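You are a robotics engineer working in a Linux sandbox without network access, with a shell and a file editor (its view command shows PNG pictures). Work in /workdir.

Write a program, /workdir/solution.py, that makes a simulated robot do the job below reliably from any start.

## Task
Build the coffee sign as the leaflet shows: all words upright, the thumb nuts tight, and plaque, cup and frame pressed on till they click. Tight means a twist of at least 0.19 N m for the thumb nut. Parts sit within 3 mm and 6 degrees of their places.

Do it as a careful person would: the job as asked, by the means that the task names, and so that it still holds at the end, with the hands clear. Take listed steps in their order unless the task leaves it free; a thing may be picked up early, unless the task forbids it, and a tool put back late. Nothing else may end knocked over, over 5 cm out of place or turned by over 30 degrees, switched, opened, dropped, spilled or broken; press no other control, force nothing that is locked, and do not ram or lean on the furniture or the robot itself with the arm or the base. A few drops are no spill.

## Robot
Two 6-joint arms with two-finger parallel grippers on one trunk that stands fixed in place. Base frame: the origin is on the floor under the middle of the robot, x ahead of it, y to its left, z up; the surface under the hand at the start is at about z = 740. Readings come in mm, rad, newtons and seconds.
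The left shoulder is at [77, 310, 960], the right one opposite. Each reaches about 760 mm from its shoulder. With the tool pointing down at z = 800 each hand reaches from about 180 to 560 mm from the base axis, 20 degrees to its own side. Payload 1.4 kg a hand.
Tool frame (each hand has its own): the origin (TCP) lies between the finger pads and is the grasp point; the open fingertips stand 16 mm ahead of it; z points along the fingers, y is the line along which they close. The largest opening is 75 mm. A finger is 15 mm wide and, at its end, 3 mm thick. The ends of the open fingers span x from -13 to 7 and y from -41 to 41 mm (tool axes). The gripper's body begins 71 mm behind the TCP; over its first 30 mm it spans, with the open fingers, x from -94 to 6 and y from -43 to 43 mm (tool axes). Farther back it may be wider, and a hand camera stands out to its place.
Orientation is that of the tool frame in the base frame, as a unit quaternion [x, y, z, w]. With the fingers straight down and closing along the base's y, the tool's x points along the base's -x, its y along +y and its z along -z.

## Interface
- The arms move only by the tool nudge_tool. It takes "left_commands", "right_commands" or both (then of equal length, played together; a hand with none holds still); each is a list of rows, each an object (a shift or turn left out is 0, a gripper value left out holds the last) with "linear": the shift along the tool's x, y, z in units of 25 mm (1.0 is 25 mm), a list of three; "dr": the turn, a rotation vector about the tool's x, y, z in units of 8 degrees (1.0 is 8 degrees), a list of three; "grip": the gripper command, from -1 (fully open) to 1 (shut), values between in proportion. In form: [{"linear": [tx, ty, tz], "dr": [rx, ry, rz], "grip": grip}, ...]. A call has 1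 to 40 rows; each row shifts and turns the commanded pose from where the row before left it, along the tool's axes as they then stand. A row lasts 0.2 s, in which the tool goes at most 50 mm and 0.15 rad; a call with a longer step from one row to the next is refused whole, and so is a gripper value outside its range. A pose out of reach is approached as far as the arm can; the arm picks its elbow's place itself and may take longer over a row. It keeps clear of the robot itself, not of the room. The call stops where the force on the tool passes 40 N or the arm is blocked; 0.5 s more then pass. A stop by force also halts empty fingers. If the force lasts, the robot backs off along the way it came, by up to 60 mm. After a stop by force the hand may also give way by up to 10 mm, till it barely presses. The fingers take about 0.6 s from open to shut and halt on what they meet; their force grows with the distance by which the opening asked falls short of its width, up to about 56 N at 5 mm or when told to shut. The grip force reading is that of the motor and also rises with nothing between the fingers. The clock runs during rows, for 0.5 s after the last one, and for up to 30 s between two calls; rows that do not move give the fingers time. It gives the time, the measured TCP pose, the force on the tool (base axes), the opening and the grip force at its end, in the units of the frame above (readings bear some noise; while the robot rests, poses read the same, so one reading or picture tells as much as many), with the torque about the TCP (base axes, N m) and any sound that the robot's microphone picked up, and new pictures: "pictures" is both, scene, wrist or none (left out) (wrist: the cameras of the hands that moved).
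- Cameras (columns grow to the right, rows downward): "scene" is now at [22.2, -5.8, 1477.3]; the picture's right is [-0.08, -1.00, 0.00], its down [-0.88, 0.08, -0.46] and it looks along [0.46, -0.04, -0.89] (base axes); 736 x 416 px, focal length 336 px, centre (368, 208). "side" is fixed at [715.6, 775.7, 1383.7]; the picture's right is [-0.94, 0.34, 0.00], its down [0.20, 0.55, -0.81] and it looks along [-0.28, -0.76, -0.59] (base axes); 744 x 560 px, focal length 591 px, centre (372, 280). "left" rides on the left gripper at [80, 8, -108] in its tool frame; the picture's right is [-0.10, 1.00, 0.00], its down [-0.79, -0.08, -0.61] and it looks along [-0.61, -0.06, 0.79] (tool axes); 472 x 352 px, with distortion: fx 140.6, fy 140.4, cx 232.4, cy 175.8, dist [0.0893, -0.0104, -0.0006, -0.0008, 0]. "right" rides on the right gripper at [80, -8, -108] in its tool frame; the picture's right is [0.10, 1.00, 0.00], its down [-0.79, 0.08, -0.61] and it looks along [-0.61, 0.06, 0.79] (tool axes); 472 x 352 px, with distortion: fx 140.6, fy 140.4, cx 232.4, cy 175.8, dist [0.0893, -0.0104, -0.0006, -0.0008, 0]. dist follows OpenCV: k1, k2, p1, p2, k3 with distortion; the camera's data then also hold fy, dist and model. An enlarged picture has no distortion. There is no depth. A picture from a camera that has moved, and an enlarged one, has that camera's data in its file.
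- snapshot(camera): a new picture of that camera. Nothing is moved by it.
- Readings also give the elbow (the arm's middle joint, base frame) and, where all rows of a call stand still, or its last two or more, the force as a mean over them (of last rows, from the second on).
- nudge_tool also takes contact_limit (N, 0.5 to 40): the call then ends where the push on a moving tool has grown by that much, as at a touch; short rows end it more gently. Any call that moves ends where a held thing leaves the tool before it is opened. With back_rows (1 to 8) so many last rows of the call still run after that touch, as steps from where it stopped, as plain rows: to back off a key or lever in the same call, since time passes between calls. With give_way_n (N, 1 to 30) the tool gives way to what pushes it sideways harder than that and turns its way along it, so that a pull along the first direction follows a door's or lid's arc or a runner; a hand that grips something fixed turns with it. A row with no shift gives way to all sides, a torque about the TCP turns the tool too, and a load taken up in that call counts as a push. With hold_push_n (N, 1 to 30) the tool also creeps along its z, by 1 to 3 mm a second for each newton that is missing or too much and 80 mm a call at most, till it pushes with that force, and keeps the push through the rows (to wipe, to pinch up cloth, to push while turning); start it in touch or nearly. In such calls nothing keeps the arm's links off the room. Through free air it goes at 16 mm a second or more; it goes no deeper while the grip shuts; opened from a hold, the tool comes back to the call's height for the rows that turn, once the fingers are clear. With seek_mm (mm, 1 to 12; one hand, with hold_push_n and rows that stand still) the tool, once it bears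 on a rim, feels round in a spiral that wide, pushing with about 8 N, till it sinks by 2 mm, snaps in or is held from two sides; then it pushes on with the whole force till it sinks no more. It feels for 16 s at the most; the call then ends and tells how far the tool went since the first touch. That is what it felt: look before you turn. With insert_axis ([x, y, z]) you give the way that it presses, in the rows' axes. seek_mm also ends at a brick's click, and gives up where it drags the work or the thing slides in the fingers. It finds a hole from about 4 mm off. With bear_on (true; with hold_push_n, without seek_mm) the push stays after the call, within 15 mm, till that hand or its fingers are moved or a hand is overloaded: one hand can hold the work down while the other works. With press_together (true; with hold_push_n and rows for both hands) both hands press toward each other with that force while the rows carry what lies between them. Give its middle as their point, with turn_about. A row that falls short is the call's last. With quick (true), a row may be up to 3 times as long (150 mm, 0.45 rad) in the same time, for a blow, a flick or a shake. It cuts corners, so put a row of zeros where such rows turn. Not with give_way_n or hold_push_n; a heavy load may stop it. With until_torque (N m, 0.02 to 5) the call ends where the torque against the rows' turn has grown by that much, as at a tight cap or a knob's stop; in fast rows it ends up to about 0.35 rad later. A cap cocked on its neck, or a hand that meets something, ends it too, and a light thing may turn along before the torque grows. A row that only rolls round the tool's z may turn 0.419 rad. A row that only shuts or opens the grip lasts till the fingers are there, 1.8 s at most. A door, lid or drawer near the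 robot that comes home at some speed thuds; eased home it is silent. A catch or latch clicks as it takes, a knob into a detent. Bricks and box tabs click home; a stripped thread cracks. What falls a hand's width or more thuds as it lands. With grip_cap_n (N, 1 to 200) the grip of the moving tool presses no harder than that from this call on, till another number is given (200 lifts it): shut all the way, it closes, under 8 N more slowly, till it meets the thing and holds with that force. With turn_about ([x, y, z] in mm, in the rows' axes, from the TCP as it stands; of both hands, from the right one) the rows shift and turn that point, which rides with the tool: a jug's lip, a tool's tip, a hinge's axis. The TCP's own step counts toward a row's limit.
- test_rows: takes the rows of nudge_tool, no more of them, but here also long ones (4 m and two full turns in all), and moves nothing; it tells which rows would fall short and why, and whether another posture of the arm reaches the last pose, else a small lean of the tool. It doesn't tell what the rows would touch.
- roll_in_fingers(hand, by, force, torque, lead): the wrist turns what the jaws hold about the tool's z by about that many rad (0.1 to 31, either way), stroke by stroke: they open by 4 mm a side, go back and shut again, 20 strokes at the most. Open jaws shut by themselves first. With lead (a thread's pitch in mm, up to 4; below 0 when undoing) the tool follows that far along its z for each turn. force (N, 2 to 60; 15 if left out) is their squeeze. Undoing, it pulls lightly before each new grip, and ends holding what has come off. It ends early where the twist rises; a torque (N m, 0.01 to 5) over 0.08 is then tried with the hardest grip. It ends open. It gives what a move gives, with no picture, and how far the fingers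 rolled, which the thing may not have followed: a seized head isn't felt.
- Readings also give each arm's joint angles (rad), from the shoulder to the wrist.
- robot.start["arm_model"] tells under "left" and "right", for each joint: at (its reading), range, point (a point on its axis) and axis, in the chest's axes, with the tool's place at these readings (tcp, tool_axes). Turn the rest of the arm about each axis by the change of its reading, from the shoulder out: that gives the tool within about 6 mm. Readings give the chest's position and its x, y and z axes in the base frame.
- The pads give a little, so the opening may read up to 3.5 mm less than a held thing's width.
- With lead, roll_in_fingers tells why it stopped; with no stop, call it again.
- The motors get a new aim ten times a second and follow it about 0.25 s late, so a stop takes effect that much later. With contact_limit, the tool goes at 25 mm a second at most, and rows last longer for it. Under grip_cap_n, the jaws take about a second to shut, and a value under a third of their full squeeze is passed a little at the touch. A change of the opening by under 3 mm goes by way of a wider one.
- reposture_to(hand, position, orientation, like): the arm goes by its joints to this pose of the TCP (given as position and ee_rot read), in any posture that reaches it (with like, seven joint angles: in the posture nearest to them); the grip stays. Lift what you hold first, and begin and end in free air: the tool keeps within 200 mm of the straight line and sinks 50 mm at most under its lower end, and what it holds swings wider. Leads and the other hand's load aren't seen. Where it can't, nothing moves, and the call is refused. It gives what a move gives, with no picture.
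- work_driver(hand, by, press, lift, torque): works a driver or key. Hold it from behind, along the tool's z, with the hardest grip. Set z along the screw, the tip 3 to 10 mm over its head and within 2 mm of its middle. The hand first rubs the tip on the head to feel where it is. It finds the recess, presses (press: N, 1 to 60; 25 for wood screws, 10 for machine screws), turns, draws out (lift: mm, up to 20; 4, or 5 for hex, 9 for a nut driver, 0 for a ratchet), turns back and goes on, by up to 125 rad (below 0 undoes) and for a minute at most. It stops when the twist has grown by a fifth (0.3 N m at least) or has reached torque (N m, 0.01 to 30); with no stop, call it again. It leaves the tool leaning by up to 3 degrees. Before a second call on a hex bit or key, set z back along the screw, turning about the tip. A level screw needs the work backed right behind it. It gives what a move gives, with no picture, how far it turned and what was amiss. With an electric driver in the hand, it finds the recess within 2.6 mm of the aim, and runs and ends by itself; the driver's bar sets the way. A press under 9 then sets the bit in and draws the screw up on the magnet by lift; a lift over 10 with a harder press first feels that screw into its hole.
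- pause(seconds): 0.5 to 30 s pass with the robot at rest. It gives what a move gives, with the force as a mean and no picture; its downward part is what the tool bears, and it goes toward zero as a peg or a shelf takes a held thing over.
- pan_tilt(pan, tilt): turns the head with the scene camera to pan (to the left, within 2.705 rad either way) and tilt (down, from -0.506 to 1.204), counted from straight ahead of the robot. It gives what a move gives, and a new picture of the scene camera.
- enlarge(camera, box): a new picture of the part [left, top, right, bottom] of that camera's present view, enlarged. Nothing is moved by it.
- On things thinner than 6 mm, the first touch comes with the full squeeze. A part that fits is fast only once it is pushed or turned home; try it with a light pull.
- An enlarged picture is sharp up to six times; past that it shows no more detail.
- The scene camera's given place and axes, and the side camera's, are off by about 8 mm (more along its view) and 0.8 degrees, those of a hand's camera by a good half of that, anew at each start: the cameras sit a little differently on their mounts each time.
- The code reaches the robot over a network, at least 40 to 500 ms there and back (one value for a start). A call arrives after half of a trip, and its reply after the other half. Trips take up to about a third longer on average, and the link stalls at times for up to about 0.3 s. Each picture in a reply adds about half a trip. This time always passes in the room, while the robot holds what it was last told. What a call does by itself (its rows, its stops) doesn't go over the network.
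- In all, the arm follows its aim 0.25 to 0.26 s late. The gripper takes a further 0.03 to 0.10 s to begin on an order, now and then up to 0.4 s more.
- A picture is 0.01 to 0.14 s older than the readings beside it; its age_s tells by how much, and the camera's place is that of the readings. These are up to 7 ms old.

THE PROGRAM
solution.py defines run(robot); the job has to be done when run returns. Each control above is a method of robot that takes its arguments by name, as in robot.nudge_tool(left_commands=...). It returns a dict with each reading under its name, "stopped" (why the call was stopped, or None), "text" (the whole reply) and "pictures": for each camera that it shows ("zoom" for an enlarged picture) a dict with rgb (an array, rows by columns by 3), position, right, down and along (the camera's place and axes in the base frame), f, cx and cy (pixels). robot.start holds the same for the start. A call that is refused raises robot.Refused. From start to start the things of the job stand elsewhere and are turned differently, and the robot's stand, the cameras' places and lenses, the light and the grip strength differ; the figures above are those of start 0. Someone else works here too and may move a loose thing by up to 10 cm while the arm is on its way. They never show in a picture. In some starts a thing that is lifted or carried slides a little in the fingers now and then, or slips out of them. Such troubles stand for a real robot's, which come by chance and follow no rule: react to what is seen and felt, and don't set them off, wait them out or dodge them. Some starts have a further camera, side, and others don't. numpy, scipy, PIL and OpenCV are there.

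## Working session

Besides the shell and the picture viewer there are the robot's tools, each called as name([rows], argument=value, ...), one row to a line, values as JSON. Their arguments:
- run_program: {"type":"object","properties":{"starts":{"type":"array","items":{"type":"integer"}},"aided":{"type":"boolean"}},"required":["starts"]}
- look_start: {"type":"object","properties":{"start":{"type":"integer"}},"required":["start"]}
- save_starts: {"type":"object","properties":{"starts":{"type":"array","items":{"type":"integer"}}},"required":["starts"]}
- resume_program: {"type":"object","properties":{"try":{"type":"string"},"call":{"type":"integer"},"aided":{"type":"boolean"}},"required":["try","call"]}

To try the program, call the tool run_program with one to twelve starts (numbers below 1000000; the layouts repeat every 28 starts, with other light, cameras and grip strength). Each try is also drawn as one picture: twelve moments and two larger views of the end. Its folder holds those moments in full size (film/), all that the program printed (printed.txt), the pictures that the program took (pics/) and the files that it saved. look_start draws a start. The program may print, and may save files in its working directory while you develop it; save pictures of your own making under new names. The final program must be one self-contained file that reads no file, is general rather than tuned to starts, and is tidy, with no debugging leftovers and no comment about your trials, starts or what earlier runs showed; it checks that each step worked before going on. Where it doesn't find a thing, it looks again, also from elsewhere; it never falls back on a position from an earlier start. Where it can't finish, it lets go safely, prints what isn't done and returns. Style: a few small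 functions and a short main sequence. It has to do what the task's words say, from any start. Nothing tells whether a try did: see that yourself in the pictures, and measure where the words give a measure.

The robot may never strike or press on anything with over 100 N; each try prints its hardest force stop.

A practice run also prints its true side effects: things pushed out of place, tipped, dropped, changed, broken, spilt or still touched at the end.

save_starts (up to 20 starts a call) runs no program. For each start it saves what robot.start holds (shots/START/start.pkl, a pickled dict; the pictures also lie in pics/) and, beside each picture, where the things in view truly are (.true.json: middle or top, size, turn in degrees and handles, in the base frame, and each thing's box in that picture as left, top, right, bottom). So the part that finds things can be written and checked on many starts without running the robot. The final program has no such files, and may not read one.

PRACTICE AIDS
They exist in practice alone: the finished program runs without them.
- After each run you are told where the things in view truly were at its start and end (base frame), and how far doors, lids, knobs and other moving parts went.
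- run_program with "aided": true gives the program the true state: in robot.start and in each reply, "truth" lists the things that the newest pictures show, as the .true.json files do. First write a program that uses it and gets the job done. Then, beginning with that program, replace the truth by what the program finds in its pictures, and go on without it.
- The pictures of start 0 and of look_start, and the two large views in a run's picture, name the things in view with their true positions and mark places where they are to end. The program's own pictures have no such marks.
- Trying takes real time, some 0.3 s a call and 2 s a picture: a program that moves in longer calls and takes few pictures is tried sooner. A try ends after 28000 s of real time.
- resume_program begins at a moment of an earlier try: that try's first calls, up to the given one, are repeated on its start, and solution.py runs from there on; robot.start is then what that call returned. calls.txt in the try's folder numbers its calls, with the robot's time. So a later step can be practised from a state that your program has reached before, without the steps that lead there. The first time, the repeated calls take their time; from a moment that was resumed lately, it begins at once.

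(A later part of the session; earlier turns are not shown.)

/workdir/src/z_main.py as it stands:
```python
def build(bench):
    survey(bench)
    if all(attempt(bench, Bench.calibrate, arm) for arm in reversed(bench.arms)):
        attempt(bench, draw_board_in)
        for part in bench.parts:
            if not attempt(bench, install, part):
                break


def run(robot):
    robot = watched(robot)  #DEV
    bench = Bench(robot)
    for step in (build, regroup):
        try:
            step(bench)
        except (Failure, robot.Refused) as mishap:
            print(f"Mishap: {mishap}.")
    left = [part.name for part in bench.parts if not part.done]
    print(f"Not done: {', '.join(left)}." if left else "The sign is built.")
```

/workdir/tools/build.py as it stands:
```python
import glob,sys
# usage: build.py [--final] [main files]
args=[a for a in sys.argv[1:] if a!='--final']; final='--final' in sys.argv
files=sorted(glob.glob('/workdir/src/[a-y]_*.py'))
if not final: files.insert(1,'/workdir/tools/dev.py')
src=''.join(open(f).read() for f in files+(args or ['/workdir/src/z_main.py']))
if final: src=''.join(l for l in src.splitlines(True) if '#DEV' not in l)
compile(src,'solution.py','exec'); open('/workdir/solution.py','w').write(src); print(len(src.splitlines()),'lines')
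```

```bash
cd /workdir && for s in 7 18 23; do echo == $s; grep  "^roll\|^reach\|^put\|in hand\|gripped\|pushed\|find 3.*NUT\|STOP\|heard" runs/030_start$s/log.txt | cut -c1-200 ; done
```

```text
== 7
  find 3 [('NUT', 0.9, 417.0, 349.0, 45.0), ('NUT', 0.86, 420.0, 133.0, 44.0), ('NUT', 0.8, 301.0, 217.0, 17.0), ('NUT_UPSIDE_DOWN', 0.71, 738.0, -208.0, 22.0)]
roll NUT 0.0 2.25
reach EE nut left [300.16 216.5   18.61] [-0.   -6.05] 28.0
 gripped 24.5 [ 1.3 -0.7  2.8]
put EE nut [352. 160.   0.]
  in hand [-2.01  0.09  0.73 -0.04 -0.77 -0.07]
  pushed 9.0 0.2 [0.6 1.2 1.8] [ 0.53 -0.7  -8.52]
  find 3 [('NUT', 0.91, 417.0, 349.0, 48.0), ('NUT', 0.85, 419.0, 132.0, 46.0), ('NUT_ON_RIM', 0.83, 354.0, 170.0, 179.0)]
roll NUT_ON_RIM 0.0 4.0
reach EE nut right [354.44 170.09 178.57] [-0.    5.78] -50.0
 gripped 24.7 [-2.9 -3.8  1.5]
put EE nut [288.  112.  -92.3]
  in hand [ 0.1   0.11  0.   -0.02 -0.17 -0.01]
  pushed 9.0 0.3 [ 1.3 -0.8  0.7] [0.  0.1 0. ]
  find 3 [('NUT_UPSIDE_DOWN', 0.92, 281.0, 115.0, 124.0), ('NUT', 0.89, 418.0, 349.0, 48.0), ('NUT', 0.84, 419.0, 133.0, 49.0)]
roll NUT_UPSIDE_DOWN 0.0 2.25
reach CO nut left [281.52 115.46 123.57] [-0.   -6.05] 28.0
 gripped 23.7 [-1.5 -0.1  2.7]
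put CO nut [464.   160.   109.34]
  in hand [0.49 0.01 0.02 0.01 0.52 0.01]
  pushed 9.0 0.3 [-2.9  1.7  4.9] [ 0.33  1.17 -6.7 ]
  find 3 [('NUT', 0.9, 418.0, 349.0, 46.0), ('NUT', 0.85, 420.0, 133.0, 50.0), ('NUT_ON_RIM', 0.81, 457.0, 157.0, -47.0)]
roll NUT_ON_RIM 0.0 4.0
reach EE nut left [457.04 157.09 -47.06] [-0.   -9.78] -50.0
 gripped 24.7 [ 0.4 -0.2  1.6]
put EE nut [448.   304.   125.35]
  in hand [-1.84 -0.13  4.04 -0.03  1.21 -0.01]
  pushed 9.0 0.1 [-0.9  0.4  1. ] [-1.08 -0.03 -8.28]
  find 3 [('NUT', 0.9, 418.0, 349.0, 44.0), ('NUT_UPSIDE_DOWN', 0.85, 442.0, 293.0, 146.0), ('NUT', 0.84, 420.0, 133.0, 51.0)]
roll NUT_UPSIDE_DOWN 0.0 1000.0
reach FF nut left [442.11 293.47 146.3 ] [ 0.5  -0.87] 0.0
 gripped 23.8 [-1.7 -0.1  1.4]
put FF nut [368.  256.  -22.5]
  in hand [-0.13  0.08  0.09  0.08  0.1  -0.01]
  pushed 9.0 0.7 [-1.8  0.3  4.9] [ 0.66  0.18 -8.33]
roll NUT_UPSIDE_DOWN 0.0 1.25
reach FF nut left [368.13 256.24 -22.63] [-0.   -6.05] 28.0
 gripped 24.3 [0.3 1.6 1.6]
put FF nut [448.   208.    37.69]
  in hand [-0.42  0.1  -0.25 -0.    0.37 -0.  ]
  pushed 9.0 1.5 [-2.  -0.2  1.9] [-1.49  0.16 -7.36]
  find 3 [('NUT', 0.9, 419.0, 349.0, 48.0), ('NUT', 0.84, 420.0, 133.0, 52.0), ('NUT_ON_RIM', 0.7, 437.0, 214.0, 47.0)]
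roll NUT_ON_RIM 0.0 1000.0
reach EE nut left [437.48 214.26  47.14] [ 0. -3.] 0.0
 gripped 24.6 [ 1.1 -0.5  3.5]
put EE nut [400. 272.   0.]
  in hand [-0.61  0.02 -0.18 -0.    0.06  0.02]
  pushed 9.0 0.4 [-1.   0.3  6.3] [ 0.73 -0.12 -7.79]
roll NUT_ON_RIM 0.0 8.78
reach EE nut left [401.11 272.6    0.94] [-0.    5.78] -50.0
 gripped 24.7 [-2.1 -0.5  0.9]
put EE nut [448.   256.   139.89]
  in hand [-1.24 -0.02 -0.15 -0.05  1.04 -0.04]
  pushed 9.0 0.5 [0.3 1.  1.8] [-0.27 -0.91 -6.96]
  find 3 [('NUT', 0.89, 419.0, 349.0, 47.0), ('NUT_UPSIDE_DOWN', 0.86, 448.0, 269.0, 1.0), ('NUT', 0.82, 420.0, 133.0, 52.0)]
roll NUT_UPSIDE_DOWN 0.0 2.25
reach FF nut left [447.76 269.37   1.57] [-0.   -6.05] 28.0
 gripped 24.6 [ 3.5 -1.5  0.9]
put FF nut [ 336.   -160.     74.54]
STOP stopped in row 1 (left hand): the held thing left the tool; the commanded pose is now the measured one
  find 3 [('NUT', 0.9, 419.0, 349.0, 46.0), ('NUT', 0.83, 306.0, -139.0, 10.0), ('NUT', 0.83, 420.0, 133.0, 52.0)]
== 18
  find 3 [('NUT', 0.91, 423.0, 128.0, 32.0), ('NUT', 0.9, 342.0, 232.0, 11.0), ('NUT', 0.88, 354.0, 178.0, 31.0)]
roll NUT 0.16 1000.16
reach FF nut left [341.65 231.81   9.75] [-0.8  -0.46] -10.0
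 gripped 24.7 [-0.6  0.3  1.1]
put FF nut [400. 208.   0.]
  in hand [ 0.1  -0.18 -0.19 -0.04 -0.49  0.  ]
  pushed 9.0 0.3 [-0.1  0.4  0.5] [ 0.11 -0.16 -7.81]
roll NUT 3.0 6.1
reach EE nut left [353.78 177.71  28.59] [-0.   -6.05] 28.0
 gripped 24.2 [ 2.2 -1.4  1.5]
put EE nut [496. 192.   0.]
  in hand [-0.51  0.01 -0.11  0.02 -0.81  0.01]
  pushed 9.0 0.9 [-3.8  0.3  3. ] [ 0.29 -1.52 -7.78]
  find 3 [('NUT', 0.91, 423.0, 128.0, 38.0), ('NUT', 0.88, 400.0, 208.0, 4.0), ('NUT_ON_RIM', 0.85, 495.0, 200.0, -179.0)]
roll NUT_ON_RIM 0.0 1000.0
reach EE nut left [ 495.18  200.57 -178.4 ] [ 0. -1.] 0.0
 gripped 24.9 [ 2.6 -1.5  1.8]
put EE nut [480.  144.  157.5]
  in hand [-1.69 -0.01 -0.3   0.   -0.07  0.  ]
  pushed 9.0 0.8 [-2.4  2.6  4.2] [-0.51 -0.04 -7.3 ]
roll NUT_ON_RIM 0.0 4.0
reach EE nut right [479.76 144.28 158.39] [-0.    5.78] -50.0
 gripped 24.6 [-2.4 -1.1  1.8]
put EE nut [ 400.    -96.   -109.34]
  in hand [-1.37  0.02 -0.27  0.    0.73 -0.01]
  pushed 9.0 0.5 [-2.7 -2.5  4.2] [ 1.86 -1.62 -6.3 ]
  find 3 [('NUT_UPSIDE_DOWN', 0.92, 392.0, -87.0, 26.0), ('NUT', 0.91, 423.0, 128.0, 40.0), ('NUT', 0.87, 401.0, 208.0, -2.0)]
roll NUT_UPSIDE_DOWN 0.0 4.22
reach CO nut right [391.92 -86.7   25.4 ] [-0.   -7.51] -48.0
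 gripped 24.0 [-1.3  0.3  2.2]
put CO nut [ 544. -464.    0.]
  in hand [-1.44 -0.16 -0.28 -0.    0.28 -0.  ]
  pushed 9.0 1.6 [-4.7  1.   5. ] [ 0.35 -2.04 -5.47]
  find 3 [('NUT', 0.93, 424.0, 128.0, 40.0), ('NUT', 0.91, 401.0, 208.0, -2.0), ('NUT_ON_RIM', 0.82, 547.0, -458.0, 178.0)]
roll NUT_ON_RIM 0.44 1.64
reach EE nut right [ 547.46 -458.57  178.12] [ 0.   -8.68] 32.0
 gripped 24.6 [3.6 0.4 0.7]
put EE nut [384.  -64.   92.3]
  in hand [ 1.5  -0.04  0.46  0.01 -0.27 -0.01]
  pushed 9.0 0.7 [-1.4 -0.9  2.3] [ 1.94  1.24 -7.64]
  find 3 [('NUT_UPSIDE_DOWN', 0.95, 374.0, -66.0, 97.0), ('NUT', 0.93, 424.0, 128.0, 40.0), ('NUT', 0.89, 402.0, 208.0, 1.0)]
roll NUT_UPSIDE_DOWN 0.0 1000.0
reach CO nut right [373.57 -66.27  96.54] [-0.87 -0.5 ] 0.0
 gripped 24.8 [-1.2  0.6  1.6]
put CO nut [ 352. -112. -135.]
  in hand [-1.12 -0.   -0.17 -0.04  0.28  0.  ]
  pushed 9.0 0.8 [-1.6 -1.3  2.6] [-0.67 -0.11 -8.29]
roll NUT_UPSIDE_DOWN 0.0 1.25
reach CO nut right [ 351.53 -110.06 -135.27] [-0.   -6.05] 28.0
 gripped 23.6 [0.9 0.7 0.8]
put CO nut [416.  -16.   92.3]
  in hand [ 0.11  0.01  0.27 -0.02 -0.37 -0.01]
  pushed 9.0 0.7 [-2.9 -0.7  1.2] [ 2.49  0.81 -6.49]
  find 3 [('NUT', 0.91, 424.0, 129.0, 40.0), ('NUT', 0.89, 402.0, 209.0, -3.0), ('NUT_ON_RIM', 0.81, 414.0, -19.0, -70.0)]
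roll NUT_ON_RIM 0.0 2.72
reach EE nut left [414.12 -18.95 -70.33] [ 0.   -8.68] 32.0
 gripped 24.5 [ 0.3 -0.6  2.5]
put EE nut [464.   272.   125.35]
  in hand [-1.53 -0.   -0.53  0.    0.72 -0.  ]
  pushed 9.0 1.6 [-2.   1.   0.6] [-1.11  0.41 -9.74]
  find 3 [('NUT', 0.92, 424.0, 129.0, 40.0), ('NUT', 0.9, 402.0, 209.0, -2.0), ('NUT_UPSIDE_DOWN', 0.85, 460.0, 264.0, 147.0)]
roll NUT_UPSIDE_DOWN 0.0 6.9
reach EE nut left [459.6  264.02 146.63] [-0.   -6.05] 28.0
 gripped 24.2 [4.6 0.6 1. ]
put EE nut [496.   208.    56.29]
  in hand [ 1.02  0.03  0.17  0.02 -0.5   0.01]
  pushed 9.0 2.0 [-0.9  0.5  3.2] [ 2.18  0.04 -6.39]
  find 3 [('NUT', 0.91, 425.0, 129.0, 40.0), ('NUT', 0.91, 403.0, 209.0, -2.0), ('NUT_ON_RIM', 0.81, 489.0, 209.0, 66.0)]
roll NUT_ON_RIM 0.02 1000.0
reach EE nut left [488.85 208.89  67.23] [ 0. -3.] 0.0
 gripped 24.8 [ 5.3 -0.7  2.3]
put EE nut [448.  176.  157.5]
  in hand [-1.23  0.   -0.38  0.01  1.47  0.01]
  pushed 9.0 0.9 [-2.7  0.5  3.5] [-0.4   0.29 -7.79]
roll NUT_ON_RIM 0.0 1.64
reach EE nut left [447.58 178.03 157.14] [ 0.   -8.68] 32.0
 gripped 24.7 [-0.2 -0.4  1.1]
put EE nut [400.  -48.   92.3]
  in hand [ 0.2   0.06  0.02  0.01  0.53 -0.02]
  pushed 9.0 -0.1 [-1.2  3.   3.4] [ 0.73  0.02 -7.07]
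  find 3 [('NUT', 0.91, 425.0, 129.0, 40.0), ('NUT', 0.91, 403.0, 209.0, -2.0), ('NUT', 0.84, 390.0, -51.0, 4.0)]
== 23
  find 3 [('NUT', 0.9, 403.0, 255.0, 98.0), ('NUT', 0.85, 334.0, 58.0, 96.0), ('NUT', 0.84, 394.0, 114.0, 3.0)]
roll NUT 0.0 1000.0
reach FF nut left [333.    58.23  95.76] [-0. -1.] 0.0
 gripped 24.1 [ 2.2 -1.8  2.5]
put FF nut [400. 192.   0.]
  in hand [ 0.75  0.2   0.48  0.03 -1.37  0.  ]
  pushed 9.0 0.5 [-0.1  0.1  0. ] [ 0.85  0.03 -7.93]
roll NUT 0.0 3.1
reach EE nut right [392.9  113.82   4.78] [-0.   -6.92] -44.0
 gripped 24.2 [0.2 0.7 0.9]
put EE nut [ 400. -432.    0.]
  in hand [-0.13 -0.03 -0.07  0.02  0.59 -0.03]
  pushed 9.0 0.7 [-0.5  0.4  2.5] [-0.86 -1.57 -7.31]
  find 3 [('NUT', 0.89, 403.0, 255.0, 99.0), ('NUT', 0.88, 402.0, 193.0, -2.0), ('NUT_ON_RIM', 0.84, 395.0, -424.0, 179.0)]
roll NUT_ON_RIM 0.0 1000.0
reach EE nut right [ 395.13 -424.46  178.8 ] [ 0. -1.] 0.0
 gripped 24.7 [ 1.8 -1.   2.8]
put EE nut [ 320.  -192.   -22.5]
  in hand [-1.27  0.07 -0.31 -0.    0.53  0.02]
  pushed 9.0 0.9 [0.5 0.1 1. ] [-0.71  0.58 -8.39]
roll NUT_ON_RIM 0.0 4.0
reach EE nut left [ 319.11 -190.36  -22.38] [-0.    5.78] -50.0
 gripped 24.7 [-0.5  1.4  3.9]
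put EE nut [384.  128.  -18.9]
  in hand [-0.14  0.2   0.54  0.02 -0.36  0.05]
  pushed 9.0 0.6 [-1.7  2.   3.3] [ 0.01  1.18 -6.24]
  find 3 [('NUT', 0.91, 403.0, 255.0, 98.0), ('NUT', 0.88, 402.0, 193.0, 1.0), ('NUT_UPSIDE_DOWN', 0.87, 380.0, 118.0, 142.0)]
roll NUT_UPSIDE_DOWN 0.0 1.25
reach EE nut left [379.58 118.36 141.85] [-0.   -6.05] 28.0
 gripped 23.5 [-0.3 -0.3  2.8]
put EE nut [592.   128.    37.69]
  in hand [ 0.11  0.07 -0.06 -0.02 -0.05 -0.  ]
  pushed 9.0 1.7 [-1.6  1.3  2.3] [ 1.75  0.02 -7.45]
  find 3 [('NUT', 0.9, 403.0, 255.0, 98.0), ('NUT', 0.88, 402.0, 193.0, 1.0), ('NUT_ON_RIM', 0.73, 595.0, 137.0, -136.0), ('NUT_ON_RIM', 0.46, 192.0, 483.0, 6.0)]
roll NUT_ON_RIM 0.66 4.0
reach EE nut left [ 594.49  136.8  -137.08] [-0.   -9.78] -50.0
 gripped 24.7 [-0.7  0.5  1.1]
put EE nut [352.   64.  -18.9]
  in hand [ 0.57  0.04  0.23 -0.02  0.15  0.03]
  pushed 9.0 0.8 [-2.3  0.4  2.9] [-0.26 -0.55 -9.12]
  find 3 [('NUT', 0.9, 403.0, 255.0, 98.0), ('NUT_UPSIDE_DOWN', 0.89, 356.0, 75.0, 28.0), ('NUT', 0.88, 402.0, 193.0, -1.0)]
roll NUT_UPSIDE_DOWN 0.0 3.69
reach FF nut right [356.19  74.7   28.04] [-0.   -7.51] -48.0
 gripped 23.8 [2.7 0.5 2.5]
put FF nut [ 400. -432.    0.]
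  in hand [-0.39 -0.06 -0.1   0.    0.03 -0.  ]
  pushed 9.0 1.5 [-0.9  0.4  3.4] [-0.28 -0.93 -6.55]
  find 3 [('NUT', 0.89, 403.0, 255.0, 98.0), ('NUT', 0.88, 402.0, 193.0, 1.0), ('NUT_ON_RIM', 0.82, 404.0, -422.0, 0.0)]
roll NUT_ON_RIM 0.0 4.69
reach EE nut right [ 403.55 -422.55    1.48] [ 0.   -8.68] 32.0
 gripped 24.8 [ 1.9 -2.2  0.6]
put EE nut [384.    96.   125.35]
  in hand [-0.52  0.02 -0.22 -0.    0.61  0.01]
  pushed 9.0 0.2 [-1.2  0.1  1.3] [ 0.25  1.43 -7.29]
  find 3 [('NUT', 0.91, 403.0, 255.0, 98.0), ('NUT', 0.88, 402.0, 193.0, -2.0), ('NUT', 0.85, 379.0, 84.0, -5.0)]
roll NUT 0.0 3.1
reach FF nut right [402.54 193.59  -1.37] [-0.   -6.92] -44.0
 gripped 23.5 [-2.2 -3.1  1.3]
put FF nut [ 400. -432.    0.]
  in hand [-0.28 -0.01 -0.09  0.02  0.5  -0.02]
  pushed 9.0 1.7 [-2.6 -0.1  2.6] [ 0.2  -0.31 -7.  ]
  find 3 [('NUT', 0.9, 404.0, 255.0, 98.0), ('NUT_ON_RIM', 0.82, 397.0, -423.0, 178.0), ('NUT', 0.8, 379.0, 84.0, -7.0)]
roll NUT_ON_RIM 0.0 1000.0
reach FF nut right [ 396.63 -423.71  178.74] [ 0. -1.] 0.0
 gripped 24.9 [-2.4  1.   1.5]
put FF nut [ 320. -160.  -45.]
  in hand [-1.01 -0.03  0.03  0.   -0.15 -0.03]
  pushed 9.0 1.5 [-2.  -1.1  5.5] [ 0.15 -0.38 -7.75]
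roll NUT_ON_RIM 0.0 4.0
reach FF nut left [ 320.25 -159.21  -45.69] [-0.    5.78] -50.0
 gripped 24.6 [-3.6  3.1  1.7]
put FF nut [432.  208.  -18.9]
  in hand [-0.83  0.1   1.36  0.01  0.69  0.02]
  pushed 9.0 1.6 [-1.7 -0.1  4. ] [ 1.12  0.83 -5.44]
  find 3 [('NUT', 0.9, 404.0, 255.0, 98.0), ('NUT_UPSIDE_DOWN', 0.84, 428.0, 197.0, 141.0), ('NUT', 0.82, 380.0, 84.0, -8.0)]
roll NUT_UPSIDE_DOWN 0.0 1000.0
reach FF nut left [428.37 197.3  141.  ] [-0.5   0.87] 0.0
 gripped 23.9 [-2.5  0.7  0.5]
put FF nut [416. 176. 180.]
  in hand [-0.4   0.14 -0.62 -0.12 -1.69  0.01]
  pushed 9.0 0.8 [-0.8 -0.3  2.4] [-0.06 -0.59 -7.41]
roll NUT_UPSIDE_DOWN 0.0 1.25
reach FF nut left [ 416.43  175.39 -179.88] [-0.   -6.05] 28.0
 gripped 23.9 [-2.1  0.2  1.6]
put FF nut [368. 128.   0.]
  in hand [0.14 0.07 0.85 0.03 0.86 0.02]
  pushed 9.0 2.4 [-2.2  0.5  4.4] [ 0.47 -1.36 -6.65]
  find 3 [('NUT', 0.89, 404.0, 255.0, 98.0), ('NUT', 0.82, 380.0, 84.0, -8.0), ('NUT_ON_RIM', 0.74, 368.0, 134.0, -7.0), ('NUT_ON_RIM', 0.46, 193.0, 483.0, 2.0)]
roll NUT_ON_RIM 0.0 4.0
reach EE nut right [367.53 134.2   -6.99] [-0.   -9.78] -50.0
 gripped 24.7 [-1.1 -1.9  2.6]
put EE nut [ 336.   -192.    139.89]
  in hand [ 0.4   0.34 -0.05 -0.01  0.9   0.  ]
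  pushed 9.0 1.3 [-3.3  0.3  4.4] [ 0.04  0.56 -7.28]
  find 3 [('NUT', 0.91, 404.0, 255.0, 98.0), ('NUT', 0.82, 380.0, 84.0, -8.0), ('NUT', 0.81, 337.0, -205.0, 1.0)]
```

```bash
cd /workdir && python3 tools/build.py && cat /tmp/f.sh; cat exp/t9.py | head -80; (timeout 500 sh /tmp/f.sh 24 3 2>&1 | tail -30)
```

```text
1620 lines
OMP_NUM_THREADS=1 python3 exp/t9.py "$@" | tr -d "'[](,)" | sed -e 's/calls.*puts/puts/' -e 's/\.0//g' | cut -c1-200
exec(open('/workdir/tools/lib.py').read()); exec(open('/workdir/tools/mock.py').read()); exec(open('/workdir/src/z_main.py').read())
import io,re; Bench.calibrate=lambda b,a:0
def survey(b):
    for a in b.arms: b.park(a)
for s in map(int,sys.argv[1:]):
    _LOG[0]=io.StringIO(); t0=time.time(); b=mock_bench(s); build(b); L=_LOG[0].getvalue(); open(f'/tmp/mock{s}.txt','w').write(L)
    print(s,'done',sum(p.done for p in b.parts),'calls',b.robot.n,'looks',b.looks,'worst',round(b.robot.worst,2),'puts',re.findall(r'^put (\w+ ?\w*)',L,re.M),'drag',re.findall('^rake.*',L,re.M),'lean',min(map(float,re.findall(r'^reach.* (\S+)$',L,re.M))),re.findall(r'^tighten \w+ nut (\w)\w+ (\d+).0 (\S+)',L,re.M),round(time.time()-t0),flush=True)
24 done 12 puts cup  plaque  CO tag EE tag left rail drag  lean -44 l 180 -10 r 120 -20 r 180 -20 24
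3 done 12 puts CO nut cup  plaque  EE nut drag  lean -44 l 120 -29 r 210 -10 r 180 0 23
```

run_program(starts=[108,115,116,118,121,123,125,126,127,128,129,131])

```text
start 108: the program ran to its end; ended at 2841 s after 1266 calls; force stops 0; side effects: none; picture: runs/031_start108/film.png
truly, at the start (base frame, mm): sign board middle [578.0, -25.0, 758.0], turned -83.0 degrees; letter tag middle [541.0, 217.0, 745.0], turned 106.0 degrees; letter tag middle [649.0, 326.0, 745.0], turned -89.0 degrees; letter tag middle [421.0, 313.0, 745.0], turned 84.0 degrees; long frame rail middle [542.0, -234.0, 747.0], turned -2.0 degrees; short frame rail middle [501.0, -358.0, 747.0], turned -76.0 degrees; long frame rail middle [474.0, -283.0, 747.0], turned -2.0 degrees; short frame rail middle [719.0, -438.0, 747.0], turned -72.0 degrees; word plaque middle [397.0, -58.0, 747.0], turned -89.0 degrees; cup ornament middle [359.0, -199.0, 747.0], turned -54.0 degrees; thumb nut middle [429.0, 151.0, 747.0], turned 109.0 degrees; thumb nut middle [395.0, 379.0, 747.0], turned 87.0 degrees; thumb nut middle [350.0, 226.0, 747.0], turned -56.0 degrees
truly, at the end (base frame, mm): sign board middle [443.0, -32.0, 758.0], turned -84.0 degrees; letter tag middle [453.0, 47.0, 759.0], turned -84.0 degrees; letter tag middle [461.0, -31.0, 759.0], turned -84.0 degrees; letter tag middle [469.0, -108.0, 759.0], turned -84.0 degrees; long frame rail middle [535.0, -23.0, 761.0], turned 96.0 degrees; short frame rail middle [429.0, 100.0, 761.0], turned -84.0 degrees; long frame rail middle [351.0, -42.0, 761.0], turned 96.0 degrees; short frame rail middle [456.0, -164.0, 761.0], turned -84.0 degrees; word plaque middle [378.0, -7.0, 761.0], turned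 -84.0 degrees; cup ornament middle [389.0, -119.0, 761.0], turned -84.0 degrees; thumb nut middle [507.0, -104.0, 772.0], turned -3.0 degrees; thumb nut middle [491.0, 51.0, 772.0], turned -146.0 degrees; thumb nut middle [499.0, -26.0, 772.0], turned -68.0 degrees; partition wall middle [431.0, -543.0, 783.0], turned -90.0 degrees; porch railing middle [431.0, -657.0, 767.0], turned -90.0 degrees; end wall middle [486.0, -543.0, 787.0], turned -90.0 degrees
The sign is built.

start 115: the program ran to its end; ended at 2930 s after 1365 calls; force stops 0; side effects: none; picture: runs/031_start115/film.png
truly, at the start (base frame, mm): sign board middle [561.0, -63.0, 758.0], turned -98.0 degrees; letter tag middle [422.0, 199.0, 745.0], turned -118.0 degrees; letter tag middle [548.0, 301.0, 745.0], turned -87.0 degrees; letter tag middle [558.0, 149.0, 745.0], turned -74.0 degrees; long frame rail middle [525.0, -290.0, 747.0], turned -178.0 degrees; short frame rail middle [446.0, -434.0, 747.0], turned 75.0 degrees; long frame rail middle [511.0, -327.0, 747.0], turned -1.0 degrees; short frame rail middle [656.0, -392.0, 747.0], turned 95.0 degrees; word plaque middle [361.0, -59.0, 747.0], turned 42.0 degrees; cup ornament middle [395.0, 77.0, 747.0], turned -65.0 degrees; thumb nut middle [337.0, 27.0, 747.0], turned -6.0 degrees; thumb nut middle [690.0, 199.0, 747.0], turned 0.0 degrees; thumb nut middle [428.0, 299.0, 747.0], turned -137.0 degrees
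truly, at the end (base frame, mm): sign board middle [444.0, -65.0, 758.0], turned -94.0 degrees; letter tag middle [469.0, 11.0, 759.0], turned -94.0 degrees; letter tag middle [463.0, -66.0, 759.0], turned -94.0 degrees; letter tag middle [458.0, -144.0, 759.0], turned -94.0 degrees; long frame rail middle [537.0, -71.0, 761.0], turned -94.0 degrees; short frame rail middle [435.0, -197.0, 761.0], turned 86.0 degrees; long frame rail middle [352.0, -58.0, 761.0], turned 86.0 degrees; short frame rail middle [454.0, 68.0, 761.0], turned 86.0 degrees; word plaque middle [385.0, -28.0, 761.0], turned -94.0 degrees; cup ornament middle [376.0, -141.0, 761.0], turned -94.0 degrees; thumb nut middle [501.0, -69.0, 772.0], turned 131.0 degrees; thumb nut middle [496.0, -146.0, 772.0], turned -168.0 degrees; thumb nut middle [507.0, 9.0, 772.0], turned 164.0 degrees; partition wall middle [431.0, -593.0, 783.0], turned -90.0 degrees; end wall middle [486.0, -593.0, 787.0], turned -90.0 degrees; porch railing middle [431.0, -707.0, 767.0], turned -90.0 degrees
The sign is built.

start 116: the program ran to its end; ended at 1961 s after 794 calls; force stops 0; side effects: none; picture: runs/031_start116/film.png
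truly, at the start (base frame, mm): sign board middle [488.0, 8.0, 758.0], turned -91.0 degrees; letter tag middle [337.0, 392.0, 745.0], turned 100.0 degrees; letter tag middle [511.0, 399.0, 745.0], turned 62.0 degrees; letter tag middle [488.0, 233.0, 745.0], turned 118.0 degrees; long frame rail middle [418.0, -168.0, 747.0], turned -1.0 degrees; short frame rail middle [505.0, -314.0, 747.0], turned 110.0 degrees; long frame rail middle [431.0, -224.0, 747.0], turned -4.0 degrees; short frame rail middle [505.0, -397.0, 747.0], turned -93.0 degrees; word plaque middle [299.0, 41.0, 747.0], turned -69.0 degrees; cup ornament middle [231.0, -104.0, 747.0], turned 2.0 degrees; thumb nut middle [288.0, -96.0, 747.0], turned -135.0 degrees; thumb nut middle [247.0, 306.0, 747.0], turned -106.0 degrees; thumb nut middle [306.0, 195.0, 747.0], turned 172.0 degrees; leaflet middle [729.0, -91.0, 873.0], turned -96.0 degrees; partition wall middle [331.0, -493.0, 783.0], turned -90.0 degrees; end wall middle [386.0, -493.0, 787.0], turned -90.0 degrees
truly, at the end (base frame, mm): sign board middle [441.0, -6.0, 758.0], turned -103.0 degrees; letter tag middle [477.0, 65.0, 759.0], turned -103.0 degrees; letter tag middle [460.0, -11.0, 759.0], turned -104.0 degrees; letter tag middle [442.0, -86.0, 759.0], turned -103.0 degrees; long frame rail middle [417.0, -171.0, 747.0], turned -2.0 degrees; short frame rail middle [505.0, -314.0, 747.0], turned 110.0 degrees; long frame rail middle [431.0, -224.0, 747.0], turned -4.0 degrees; short frame rail middle [505.0, -397.0, 747.0], turned -93.0 degrees; word plaque middle [367.0, 261.0, 747.0], turned -68.0 degrees; cup ornament middle [231.0, -104.0, 747.0], turned 2.0 degrees; thumb nut middle [479.0, -95.0, 772.0],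 turned 66.0 degrees; thumb nut middle [515.0, 56.0, 772.0], turned -85.0 degrees; thumb nut middle [497.0, -20.0, 772.0], turned 54.0 degrees; partition wall middle [331.0, -493.0, 783.0], turned -90.0 degrees; porch railing middle [331.0, -607.0, 767.0], turned -90.0 degrees; end wall middle [386.0, -493.0, 787.0], turned -90.0 degrees
Mishap: the cup is not where it should be.
Mishap: the cup is not where it should be.
Mishap: the cup is not where it should be.
Mishap: the cup is not where it should be.
Mishap: the cup is not where it should be.
Not done: cup, plaque, upper rail, lower rail, left rail, right rail.

start 118: the program ran to its end; ended at 2446 s after 1186 calls; force stops 0; side effects: none; picture: runs/031_start118/film.png
truly, at the start (base frame, mm): sign board middle [506.0, 35.0, 758.0], turned -90.0 degrees; letter tag middle [532.0, 226.0, 745.0], turned -85.0 degrees; letter tag middle [421.0, 441.0, 745.0], turned -93.0 degrees; letter tag middle [311.0, 337.0, 745.0], turned -175.0 degrees; long frame rail middle [459.0, -156.0, 747.0], turned -1.0 degrees; short frame rail middle [549.0, -280.0, 747.0], turned -90.0 degrees; long frame rail middle [482.0, -226.0, 747.0], turned 0.0 degrees; short frame rail middle [438.0, -380.0, 747.0], turned -66.0 degrees; word plaque middle [358.0, -59.0, 747.0], turned 79.0 degrees; cup ornament middle [416.0, 280.0, 747.0], turned 27.0 degrees; thumb nut middle [289.0, 147.0, 747.0], turned -73.0 degrees; thumb nut middle [547.0, 305.0, 747.0], turned 156.0 degrees; thumb nut middle [532.0, 362.0, 747.0], turned -41.0 degrees; partition wall middle [381.0, -493.0, 783.0], turned -90.0 degrees; end wall middle [436.0, -493.0, 787.0], turned -90.0 degrees; porch railing middle [381.0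, -607.0, 767.0], turned -90.0 degrees
truly, at the end (base frame, mm): sign board middle [476.0, 22.0, 758.0], turned -110.0 degrees; letter tag middle [520.0, 89.0, 759.0], turned -110.0 degrees; letter tag middle [494.0, 16.0, 759.0], turned -110.0 degrees; letter tag middle [467.0, -57.0, 759.0], turned -110.0 degrees; long frame rail middle [389.0, 54.0, 761.0], turned 70.0 degrees; short frame rail middle [521.0, 147.0, 761.0], turned 70.0 degrees; long frame rail middle [563.0, -9.0, 761.0], turned 70.0 degrees; short frame rail middle [431.0, -102.0, 761.0], turned -110.0 degrees; word plaque middle [429.0, 73.0, 761.0], turned -110.0 degrees; cup ornament middle [390.0, -33.0, 761.0], turned -110.0 degrees; thumb nut middle [503.0, -71.0, 772.0], turned 15.0 degrees; thumb nut middle [556.0, 76.0, 772.0], turned -79.0 degrees; thumb nut middle [530.0, 3.0, 772.0], turned -97.0 degrees; partition wall middle [381.0, -493.0, 783.0], turned -90.0 degrees; porch railing middle [381.0, -607.0, 767.0], turned -90.0 degrees; end wall middle [436.0, -493.0, 787.0], turned -90.0 degrees
The sign is built.

start 121: the program ran to its end; ended at 2616 s after 1196 calls; force stops 0; side effects: none; picture: runs/031_start121/film.png
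truly, at the start (base frame, mm): sign board middle [578.0, -49.0, 758.0], turned -87.0 degrees; letter tag middle [499.0, 182.0, 745.0], turned 95.0 degrees; letter tag middle [520.0, 370.0, 745.0], turned -8.0 degrees; letter tag middle [558.0, 260.0, 745.0], turned -89.0 degrees; long frame rail middle [491.0, -224.0, 747.0], turned -2.0 degrees; short frame rail middle [409.0, -380.0, 747.0], turned 94.0 degrees; long frame rail middle [481.0, -290.0, 747.0], turned -4.0 degrees; short frame rail middle [685.0, -381.0, 747.0], turned -76.0 degrees; word plaque middle [367.0, -29.0, 747.0], turned -99.0 degrees; cup ornament middle [410.0, -151.0, 747.0], turned -90.0 degrees; thumb nut middle [392.0, 189.0, 747.0], turned -173.0 degrees; thumb nut middle [598.0, 345.0, 747.0], turned -134.0 degrees; thumb nut middle [625.0, 198.0, 747.0], turned -160.0 degrees; partition wall middle [431.0, -543.0, 783.0], turned -90.0 degrees; end wall middle [486.0, -543.0, 787.0], turned -90.0 degrees
truly, at the end (base frame, mm): sign board middle [436.0, -54.0, 758.0], turned -87.0 degrees; letter tag middle [452.0, 24.0, 759.0], turned -88.0 degrees; letter tag middle [455.0, -53.0, 759.0], turned -87.0 degrees; letter tag middle [459.0, -132.0, 759.0], turned -88.0 degrees; long frame rail middle [529.0, -50.0, 761.0], turned 93.0 degrees; short frame rail middle [442.0, -187.0, 761.0], turned 92.0 degrees; long frame rail middle [344.0, -58.0, 761.0], turned 92.0 degrees; short frame rail middle [431.0, 78.0, 761.0], turned -88.0 degrees; word plaque middle [373.0, -25.0, 761.0], turned -88.0 degrees; cup ornament middle [378.0, -138.0, 761.0], turned -88.0 degrees; thumb nut middle [497.0, -130.0, 772.0], turned 51.0 degrees; thumb nut middle [490.0, 26.0, 772.0],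 turned 108.0 degrees; thumb nut middle [493.0, -52.0, 772.0], turned 125.0 degrees; partition wall middle [431.0, -543.0, 783.0], turned -90.0 degrees; porch railing middle [431.0, -657.0, 767.0], turned -90.0 degrees; end wall middle [486.0, -543.0, 787.0], turned -90.0 degrees
The sign is built.

start 123: the program ran to its end; ended at 2542 s after 1246 calls; force stops 0; side effects: none; picture: runs/031_start123/film.png
truly, at the start (base frame, mm): sign board middle [471.0, 19.0, 758.0], turned -82.0 degrees; letter tag middle [439.0, 272.0, 745.0], turned -91.0 degrees; letter tag middle [308.0, 379.0, 745.0], turned -57.0 degrees; letter tag middle [638.0, 302.0, 745.0], turned 72.0 degrees; long frame rail middle [436.0, -214.0, 747.0], turned -6.0 degrees; short frame rail middle [435.0, -277.0, 747.0], turned -82.0 degrees; long frame rail middle [421.0, -354.0, 747.0], turned -6.0 degrees; short frame rail middle [257.0, -224.0, 747.0], turned 5.0 degrees; word plaque middle [305.0, -49.0, 747.0], turned -83.0 degrees; cup ornament middle [285.0, 118.0, 747.0], turned 101.0 degrees; thumb nut middle [287.0, 181.0, 747.0], turned -144.0 degrees; thumb nut middle [574.0, 219.0, 747.0], turned -105.0 degrees; thumb nut middle [286.0, 271.0, 747.0], turned 97.0 degrees; leaflet middle [712.0, -41.0, 873.0], turned -90.0 degrees; partition wall middle [331.0, -493.0, 783.0], turned -90.0 degrees; end wall middle [386.0, -493.0, 787.0], turned -90.0 degrees
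truly, at the end (base frame, mm): sign board middle [443.0, 11.0, 758.0], turned -84.0 degrees; letter tag middle [454.0, 90.0, 759.0], turned -84.0 degrees; letter tag middle [462.0, 13.0, 759.0], turned -84.0 degrees; letter tag middle [470.0, -65.0, 759.0], turned -83.0 degrees; long frame rail middle [535.0, 20.0, 761.0], turned 96.0 degrees; short frame rail middle [457.0, -121.0, 761.0], turned -84.0 degrees; long frame rail middle [351.0, 1.0, 761.0], turned 96.0 degrees; short frame rail middle [430.0, 143.0, 761.0], turned 96.0 degrees; word plaque middle [378.0, 36.0, 761.0], turned -84.0 degrees; cup ornament middle [390.0, -76.0, 761.0], turned -84.0 degrees; thumb nut middle [508.0, -61.0, 772.0], turned 138.0 degrees; thumb nut middle [500.0, 17.0, 772.0], turned 121.0 degrees; thumb nut middle [492.0, 94.0, 772.0], turned -64.0 degrees; partition wall middle [331.0, -493.0, 783.0], turned -90.0 degrees; porch railing middle [331.0, -607.0, 767.0], turned -90.0 degrees; end wall middle [386.0, -493.0, 787.0], turned -90.0 degrees
Mishap: the EE tag slipped out of the fingers.
Mishap: the CO nut slipped out of the fingers.
The sign is built.

start 125: the program ran to its end; ended at 2862 s after 1239 calls; force stops 0; side effects: none; picture: runs/031_start125/film.png
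truly, at the start (base frame, mm): sign board middle [520.0, -71.0, 758.0], turned -94.0 degrees; letter tag middle [513.0, 125.0, 745.0], turned -93.0 degrees; letter tag middle [426.0, 326.0, 745.0], turned 118.0 degrees; letter tag middle [502.0, 217.0, 745.0], turned -87.0 degrees; long frame rail middle [427.0, -256.0, 747.0], turned 3.0 degrees; short frame rail middle [495.0, -382.0, 747.0], turned -93.0 degrees; long frame rail middle [500.0, -316.0, 747.0], turned 4.0 degrees; short frame rail middle [378.0, -454.0, 747.0], turned -64.0 degrees; word plaque middle [301.0, 101.0, 747.0], turned 97.0 degrees; cup ornament middle [343.0, -68.0, 747.0], turned 14.0 degrees; thumb nut middle [407.0, 162.0, 747.0], turned 86.0 degrees; thumb nut middle [339.0, -209.0, 747.0], turned 145.0 degrees; thumb nut middle [388.0, 210.0, 747.0], turned 14.0 degrees; partition wall middle [381.0, -593.0, 783.0], turned -90.0 degrees; end wall middle [436.0, -593.0, 787.0], turned -90.0 degrees; porch railing middle [381.0, -707.0, 767.0], turned -90.0 degrees
truly, at the end (base frame, mm): sign board middle [434.0, -73.0, 758.0], turned -94.0 degrees; letter tag middle [457.0, 4.0, 759.0], turned -94.0 degrees; letter tag middle [453.0, -73.0, 759.0], turned -94.0 degrees; letter tag middle [448.0, -151.0, 759.0], turned -93.0 degrees; long frame rail middle [526.0, -78.0, 761.0], turned 86.0 degrees; short frame rail middle [442.0, 60.0, 761.0], turned -94.0 degrees; long frame rail middle [341.0, -67.0, 761.0], turned 86.0 degrees; short frame rail middle [426.0, -205.0, 761.0], turned -94.0 degrees; word plaque middle [374.0, -37.0, 761.0], turned -93.0 degrees; cup ornament middle [367.0, -150.0, 761.0], turned -94.0 degrees; thumb nut middle [491.0, -76.0, 772.0],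 turned 3.0 degrees; thumb nut middle [486.0, -154.0, 772.0], turned 45.0 degrees; thumb nut middle [495.0, 2.0, 772.0], turned -101.0 degrees; partition wall middle [381.0, -593.0, 783.0], turned -90.0 degrees; end wall middle [436.0, -593.0, 787.0], turned -90.0 degrees; porch railing middle [381.0, -707.0, 767.0], turned -90.0 degrees
The sign is built.

start 126: the program ran to its end; ended at 2634 s after 1274 calls; force stops 0; side effects: none; picture: runs/031_start126/film.png
truly, at the start (base frame, mm): sign board middle [536.0, 42.0, 758.0], turned -103.0 degrees; letter tag middle [429.0, 409.0, 745.0], turned -144.0 degrees; letter tag middle [614.0, 437.0, 745.0], turned -96.0 degrees; letter tag middle [568.0, 300.0, 745.0], turned -94.0 degrees; long frame rail middle [551.0, -179.0, 747.0], turned 1.0 degrees; short frame rail middle [640.0, -317.0, 747.0], turned -96.0 degrees; long frame rail middle [578.0, -229.0, 747.0], turned -2.0 degrees; short frame rail middle [437.0, -331.0, 747.0], turned 60.0 degrees; word plaque middle [361.0, 65.0, 747.0], turned 75.0 degrees; cup ornament middle [351.0, -117.0, 747.0], turned 148.0 degrees; thumb nut middle [663.0, 359.0, 747.0], turned 102.0 degrees; thumb nut middle [435.0, 275.0, 747.0], turned -33.0 degrees; thumb nut middle [361.0, 223.0, 747.0], turned 139.0 degrees
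truly, at the end (base frame, mm): sign board middle [436.0, 22.0, 758.0], turned -123.0 degrees; letter tag middle [495.0, 77.0, 759.0], turned -123.0 degrees; letter tag middle [452.0, 12.0, 759.0], turned -123.0 degrees; letter tag middle [410.0, -53.0, 759.0], turned -123.0 degrees; long frame rail middle [514.0, -28.0, 761.0], turned 57.0 degrees; short frame rail middle [508.0, 133.0, 761.0], turned 57.0 degrees; long frame rail middle [359.0, 72.0, 761.0], turned 57.0 degrees; short frame rail middle [365.0, -90.0, 761.0], turned 58.0 degrees; word plaque middle [401.0, 82.0, 761.0], turned -123.0 degrees; cup ornament middle [340.0, -13.0, 761.0], turned -123.0 degrees; thumb nut middle [442.0, -75.0, 772.0], turned -16.0 degrees; thumb nut middle [526.0, 57.0, 772.0], turned -8.0 degrees; thumb nut middle [484.0, -9.0, 772.0], turned 4.0 degrees; partition wall middle [431.0, -493.0, 783.0], turned -90.0 degrees; porch railing middle [431.0, -607.0, 767.0], turned -90.0 degrees; model bed middle [381.0, -725.0, 758.0], turned -95.0 degrees
The sign is built.

start 127: the program ran to its end; ended at 2197 s after 1013 calls; force stops 0; side effects: none; picture: runs/031_start127/film.png
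truly, at the start (base frame, mm): sign board middle [585.0, -137.0, 758.0], turned -77.0 degrees; letter tag middle [567.0, 78.0, 745.0], turned -86.0 degrees; letter tag middle [534.0, 276.0, 745.0], turned -75.0 degrees; letter tag middle [581.0, 168.0, 745.0], turned -91.0 degrees; long frame rail middle [556.0, -338.0, 747.0], turned -2.0 degrees; short frame rail middle [613.0, -429.0, 747.0], turned -82.0 degrees; long frame rail middle [561.0, -377.0, 747.0], turned -1.0 degrees; short frame rail middle [542.0, -534.0, 747.0], turned 63.0 degrees; word plaque middle [391.0, -49.0, 747.0], turned -94.0 degrees; cup ornament middle [426.0, -439.0, 747.0], turned -49.0 degrees; thumb nut middle [648.0, 295.0, 747.0], turned -102.0 degrees; thumb nut middle [471.0, 63.0, 747.0], turned -50.0 degrees; thumb nut middle [487.0, 177.0, 747.0], turned -38.0 degrees; partition wall middle [481.0, -643.0, 783.0], turned -90.0 degrees
truly, at the end (base frame, mm): sign board middle [447.0, -145.0, 758.0], turned -87.0 degrees; letter tag middle [461.0, -67.0, 759.0], turned -87.0 degrees; letter tag middle [466.0, -145.0, 759.0], turned -87.0 degrees; letter tag middle [471.0, -222.0, 759.0], turned -87.0 degrees; long frame rail middle [556.0, -338.0, 747.0], turned -2.0 degrees; short frame rail middle [613.0, -429.0, 747.0], turned -82.0 degrees; long frame rail middle [561.0, -377.0, 747.0], turned -1.0 degrees; short frame rail middle [542.0, -534.0, 747.0], turned 63.0 degrees; word plaque middle [492.0, -448.0, 747.0], turned 135.0 degrees; cup ornament middle [389.0, -229.0, 761.0], turned -88.0 degrees; thumb nut middle [504.0, -142.0, 772.0], turned 172.0 degrees; thumb nut middle [508.0, -220.0, 772.0], turned -158.0 degrees; thumb nut middle [500.0, -64.0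, 772.0], turned -79.0 degrees; partition wall middle [481.0, -643.0, 783.0], turned -90.0 degrees
Mishap: the cup does not click home.
Mishap: the cup does not click home.
Mishap: the cup does not click home.
Mishap: the cup does not click home.
Mishap: the cup does not click home.
Not done: cup, plaque, upper rail, lower rail, left rail, right rail.

start 128: the program ran to its end; ended at 2496 s after 1216 calls; force stops 0; side effects: none; picture: runs/031_start128/film.png
truly, at the start (base frame, mm): sign board middle [501.0, -129.0, 758.0], turned -94.0 degrees; letter tag middle [431.0, 84.0, 745.0], turned -90.0 degrees; letter tag middle [653.0, 202.0, 745.0], turned 116.0 degrees; letter tag middle [520.0, 199.0, 745.0], turned 91.0 degrees; long frame rail middle [442.0, -334.0, 747.0], turned -1.0 degrees; short frame rail middle [473.0, -426.0, 747.0], turned -89.0 degrees; long frame rail middle [496.0, -381.0, 747.0], turned -2.0 degrees; short frame rail middle [469.0, -526.0, 747.0], turned 97.0 degrees; word plaque middle [329.0, -40.0, 747.0], turned -121.0 degrees; cup ornament middle [321.0, -430.0, 747.0], turned -180.0 degrees; thumb nut middle [302.0, 104.0, 747.0], turned -64.0 degrees; thumb nut middle [344.0, -142.0, 747.0], turned -64.0 degrees; thumb nut middle [454.0, 265.0, 747.0], turned 33.0 degrees
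truly, at the end (base frame, mm): sign board middle [452.0, -129.0, 758.0], turned -95.0 degrees; letter tag middle [477.0, -53.0, 759.0], turned -95.0 degrees; letter tag middle [471.0, -131.0, 759.0], turned -95.0 degrees; letter tag middle [465.0, -208.0, 759.0], turned -95.0 degrees; long frame rail middle [359.0, -121.0, 761.0], turned 85.0 degrees; short frame rail middle [441.0, -261.0, 761.0], turned -95.0 degrees; long frame rail middle [544.0, -136.0, 761.0], turned 85.0 degrees; short frame rail middle [462.0, 3.0, 761.0], turned 85.0 degrees; word plaque middle [392.0, -92.0, 761.0], turned -95.0 degrees; cup ornament middle [383.0, -204.0, 761.0], turned -95.0 degrees; thumb nut middle [508.0, -133.0, 772.0], turned -126.0 degrees; thumb nut middle [502.0, -211.0, 772.0], turned -163.0 degrees; thumb nut middle [515.0, -55.0, 772.0], turned -55.0 degrees; partition wall middle [381.0, -643.0, 783.0], turned -90.0 degrees; end wall middle [436.0, -643.0, 787.0], turned -90.0 degrees; porch railing middle [381.0, -757.0, 767.0], turned -90.0 degrees
Mishap: the left rail is not where it should be.
The sign is built.

start 129: the program ran to its end; ended at 3421 s after 1422 calls; force stops 0; side effects: none; picture: runs/031_start129/film.png
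truly, at the start (base frame, mm): sign board middle [548.0, -87.0, 758.0], turned -97.0 degrees; letter tag middle [545.0, 111.0, 745.0], turned -86.0 degrees; letter tag middle [693.0, 278.0, 745.0], turned 128.0 degrees; letter tag middle [543.0, 231.0, 745.0], turned -109.0 degrees; long frame rail middle [488.0, -272.0, 747.0], turned -1.0 degrees; short frame rail middle [412.0, -401.0, 747.0], turned 79.0 degrees; long frame rail middle [524.0, -330.0, 747.0], turned 0.0 degrees; short frame rail middle [708.0, -440.0, 747.0], turned 84.0 degrees; word plaque middle [360.0, 198.0, 747.0], turned -107.0 degrees; cup ornament middle [363.0, -135.0, 747.0], turned -88.0 degrees; thumb nut middle [372.0, 303.0, 747.0], turned -20.0 degrees; thumb nut middle [387.0, -52.0, 747.0], turned 118.0 degrees; thumb nut middle [433.0, 118.0, 747.0], turned 29.0 degrees
truly, at the end (base frame, mm): sign board middle [449.0, -79.0, 758.0], turned -93.0 degrees; letter tag middle [472.0, -3.0, 759.0], turned -93.0 degrees; letter tag middle [468.0, -80.0, 759.0], turned -93.0 degrees; letter tag middle [465.0, -158.0, 759.0], turned -92.0 degrees; long frame rail middle [357.0, -75.0, 761.0], turned 87.0 degrees; short frame rail middle [444.0, -212.0, 761.0], turned 87.0 degrees; long frame rail middle [542.0, -83.0, 761.0], turned 87.0 degrees; short frame rail middle [455.0, 53.0, 761.0], turned 87.0 degrees; word plaque middle [389.0, -45.0, 761.0], turned -92.0 degrees; cup ornament middle [384.0, -157.0, 761.0], turned -92.0 degrees; thumb nut middle [510.0, -4.0, 772.0], turned -165.0 degrees; thumb nut middle [506.0, -82.0, 772.0], turned 110.0 degrees; thumb nut middle [503.0, -160.0, 772.0], turned -104.0 degrees; partition wall middle [431.0, -593.0, 783.0],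 turned -90.0 degrees; end wall middle [486.0, -593.0, 787.0], turned -90.0 degrees; porch railing middle [431.0, -707.0, 767.0], turned -90.0 degrees
The sign is built.

start 131: the program ran to its end; ended at 2860 s after 1233 calls; force stops 0; side effects: none; picture: runs/031_start131/film.png
truly, at the start (base frame, mm): sign board middle [556.0, 50.0, 758.0], turned -94.0 degrees; letter tag middle [565.0, 257.0, 745.0], turned 93.0 degrees; letter tag middle [534.0, 408.0, 745.0], turned -55.0 degrees; letter tag middle [653.0, 366.0, 745.0], turned 162.0 degrees; long frame rail middle [515.0, -131.0, 747.0], turned 2.0 degrees; short frame rail middle [423.0, -232.0, 747.0], turned -91.0 degrees; long frame rail middle [550.0, -187.0, 747.0], turned -5.0 degrees; short frame rail middle [524.0, -292.0, 747.0], turned 78.0 degrees; word plaque middle [367.0, 216.0, 747.0], turned -126.0 degrees; cup ornament middle [395.0, 2.0, 747.0], turned 119.0 degrees; thumb nut middle [436.0, 394.0, 747.0], turned 1.0 degrees; thumb nut middle [452.0, 247.0, 747.0], turned -46.0 degrees; thumb nut middle [632.0, 464.0, 747.0], turned -100.0 degrees; partition wall middle [431.0, -443.0, 783.0], turned -90.0 degrees; end wall middle [486.0, -443.0, 787.0], turned -90.0 degrees; porch railing middle [431.0, -557.0, 767.0], turned -90.0 degrees
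truly, at the end (base frame, mm): sign board middle [437.0, 34.0, 758.0], turned -111.0 degrees; letter tag middle [482.0, 100.0, 759.0], turned -111.0 degrees; letter tag middle [454.0, 27.0, 759.0], turned -111.0 degrees; letter tag middle [427.0, -45.0, 759.0], turned -111.0 degrees; long frame rail middle [350.0, 67.0, 761.0], turned 69.0 degrees; short frame rail middle [390.0, -90.0, 761.0], turned -111.0 degrees; long frame rail middle [524.0, 2.0, 761.0], turned 69.0 degrees; short frame rail middle [484.0, 158.0, 761.0], turned 69.0 degrees; word plaque middle [390.0, 86.0, 761.0], turned -111.0 degrees; cup ornament middle [350.0, -20.0, 761.0], turned -110.0 degrees; thumb nut middle [518.0, 87.0, 772.0], turned 0.0 degrees; thumb nut middle [490.0, 14.0, 772.0], turned 57.0 degrees; thumb nut middle [463.0, -59.0, 772.0], turned 135.0 degrees; partition wall middle [431.0, -443.0, 783.0], turned -90.0 degrees; porch railing middle [431.0, -557.0, 767.0], turned -90.0 degrees; model bed middle [381.0, -675.0, 758.0], turned -95.0 degrees
The sign is built.
```

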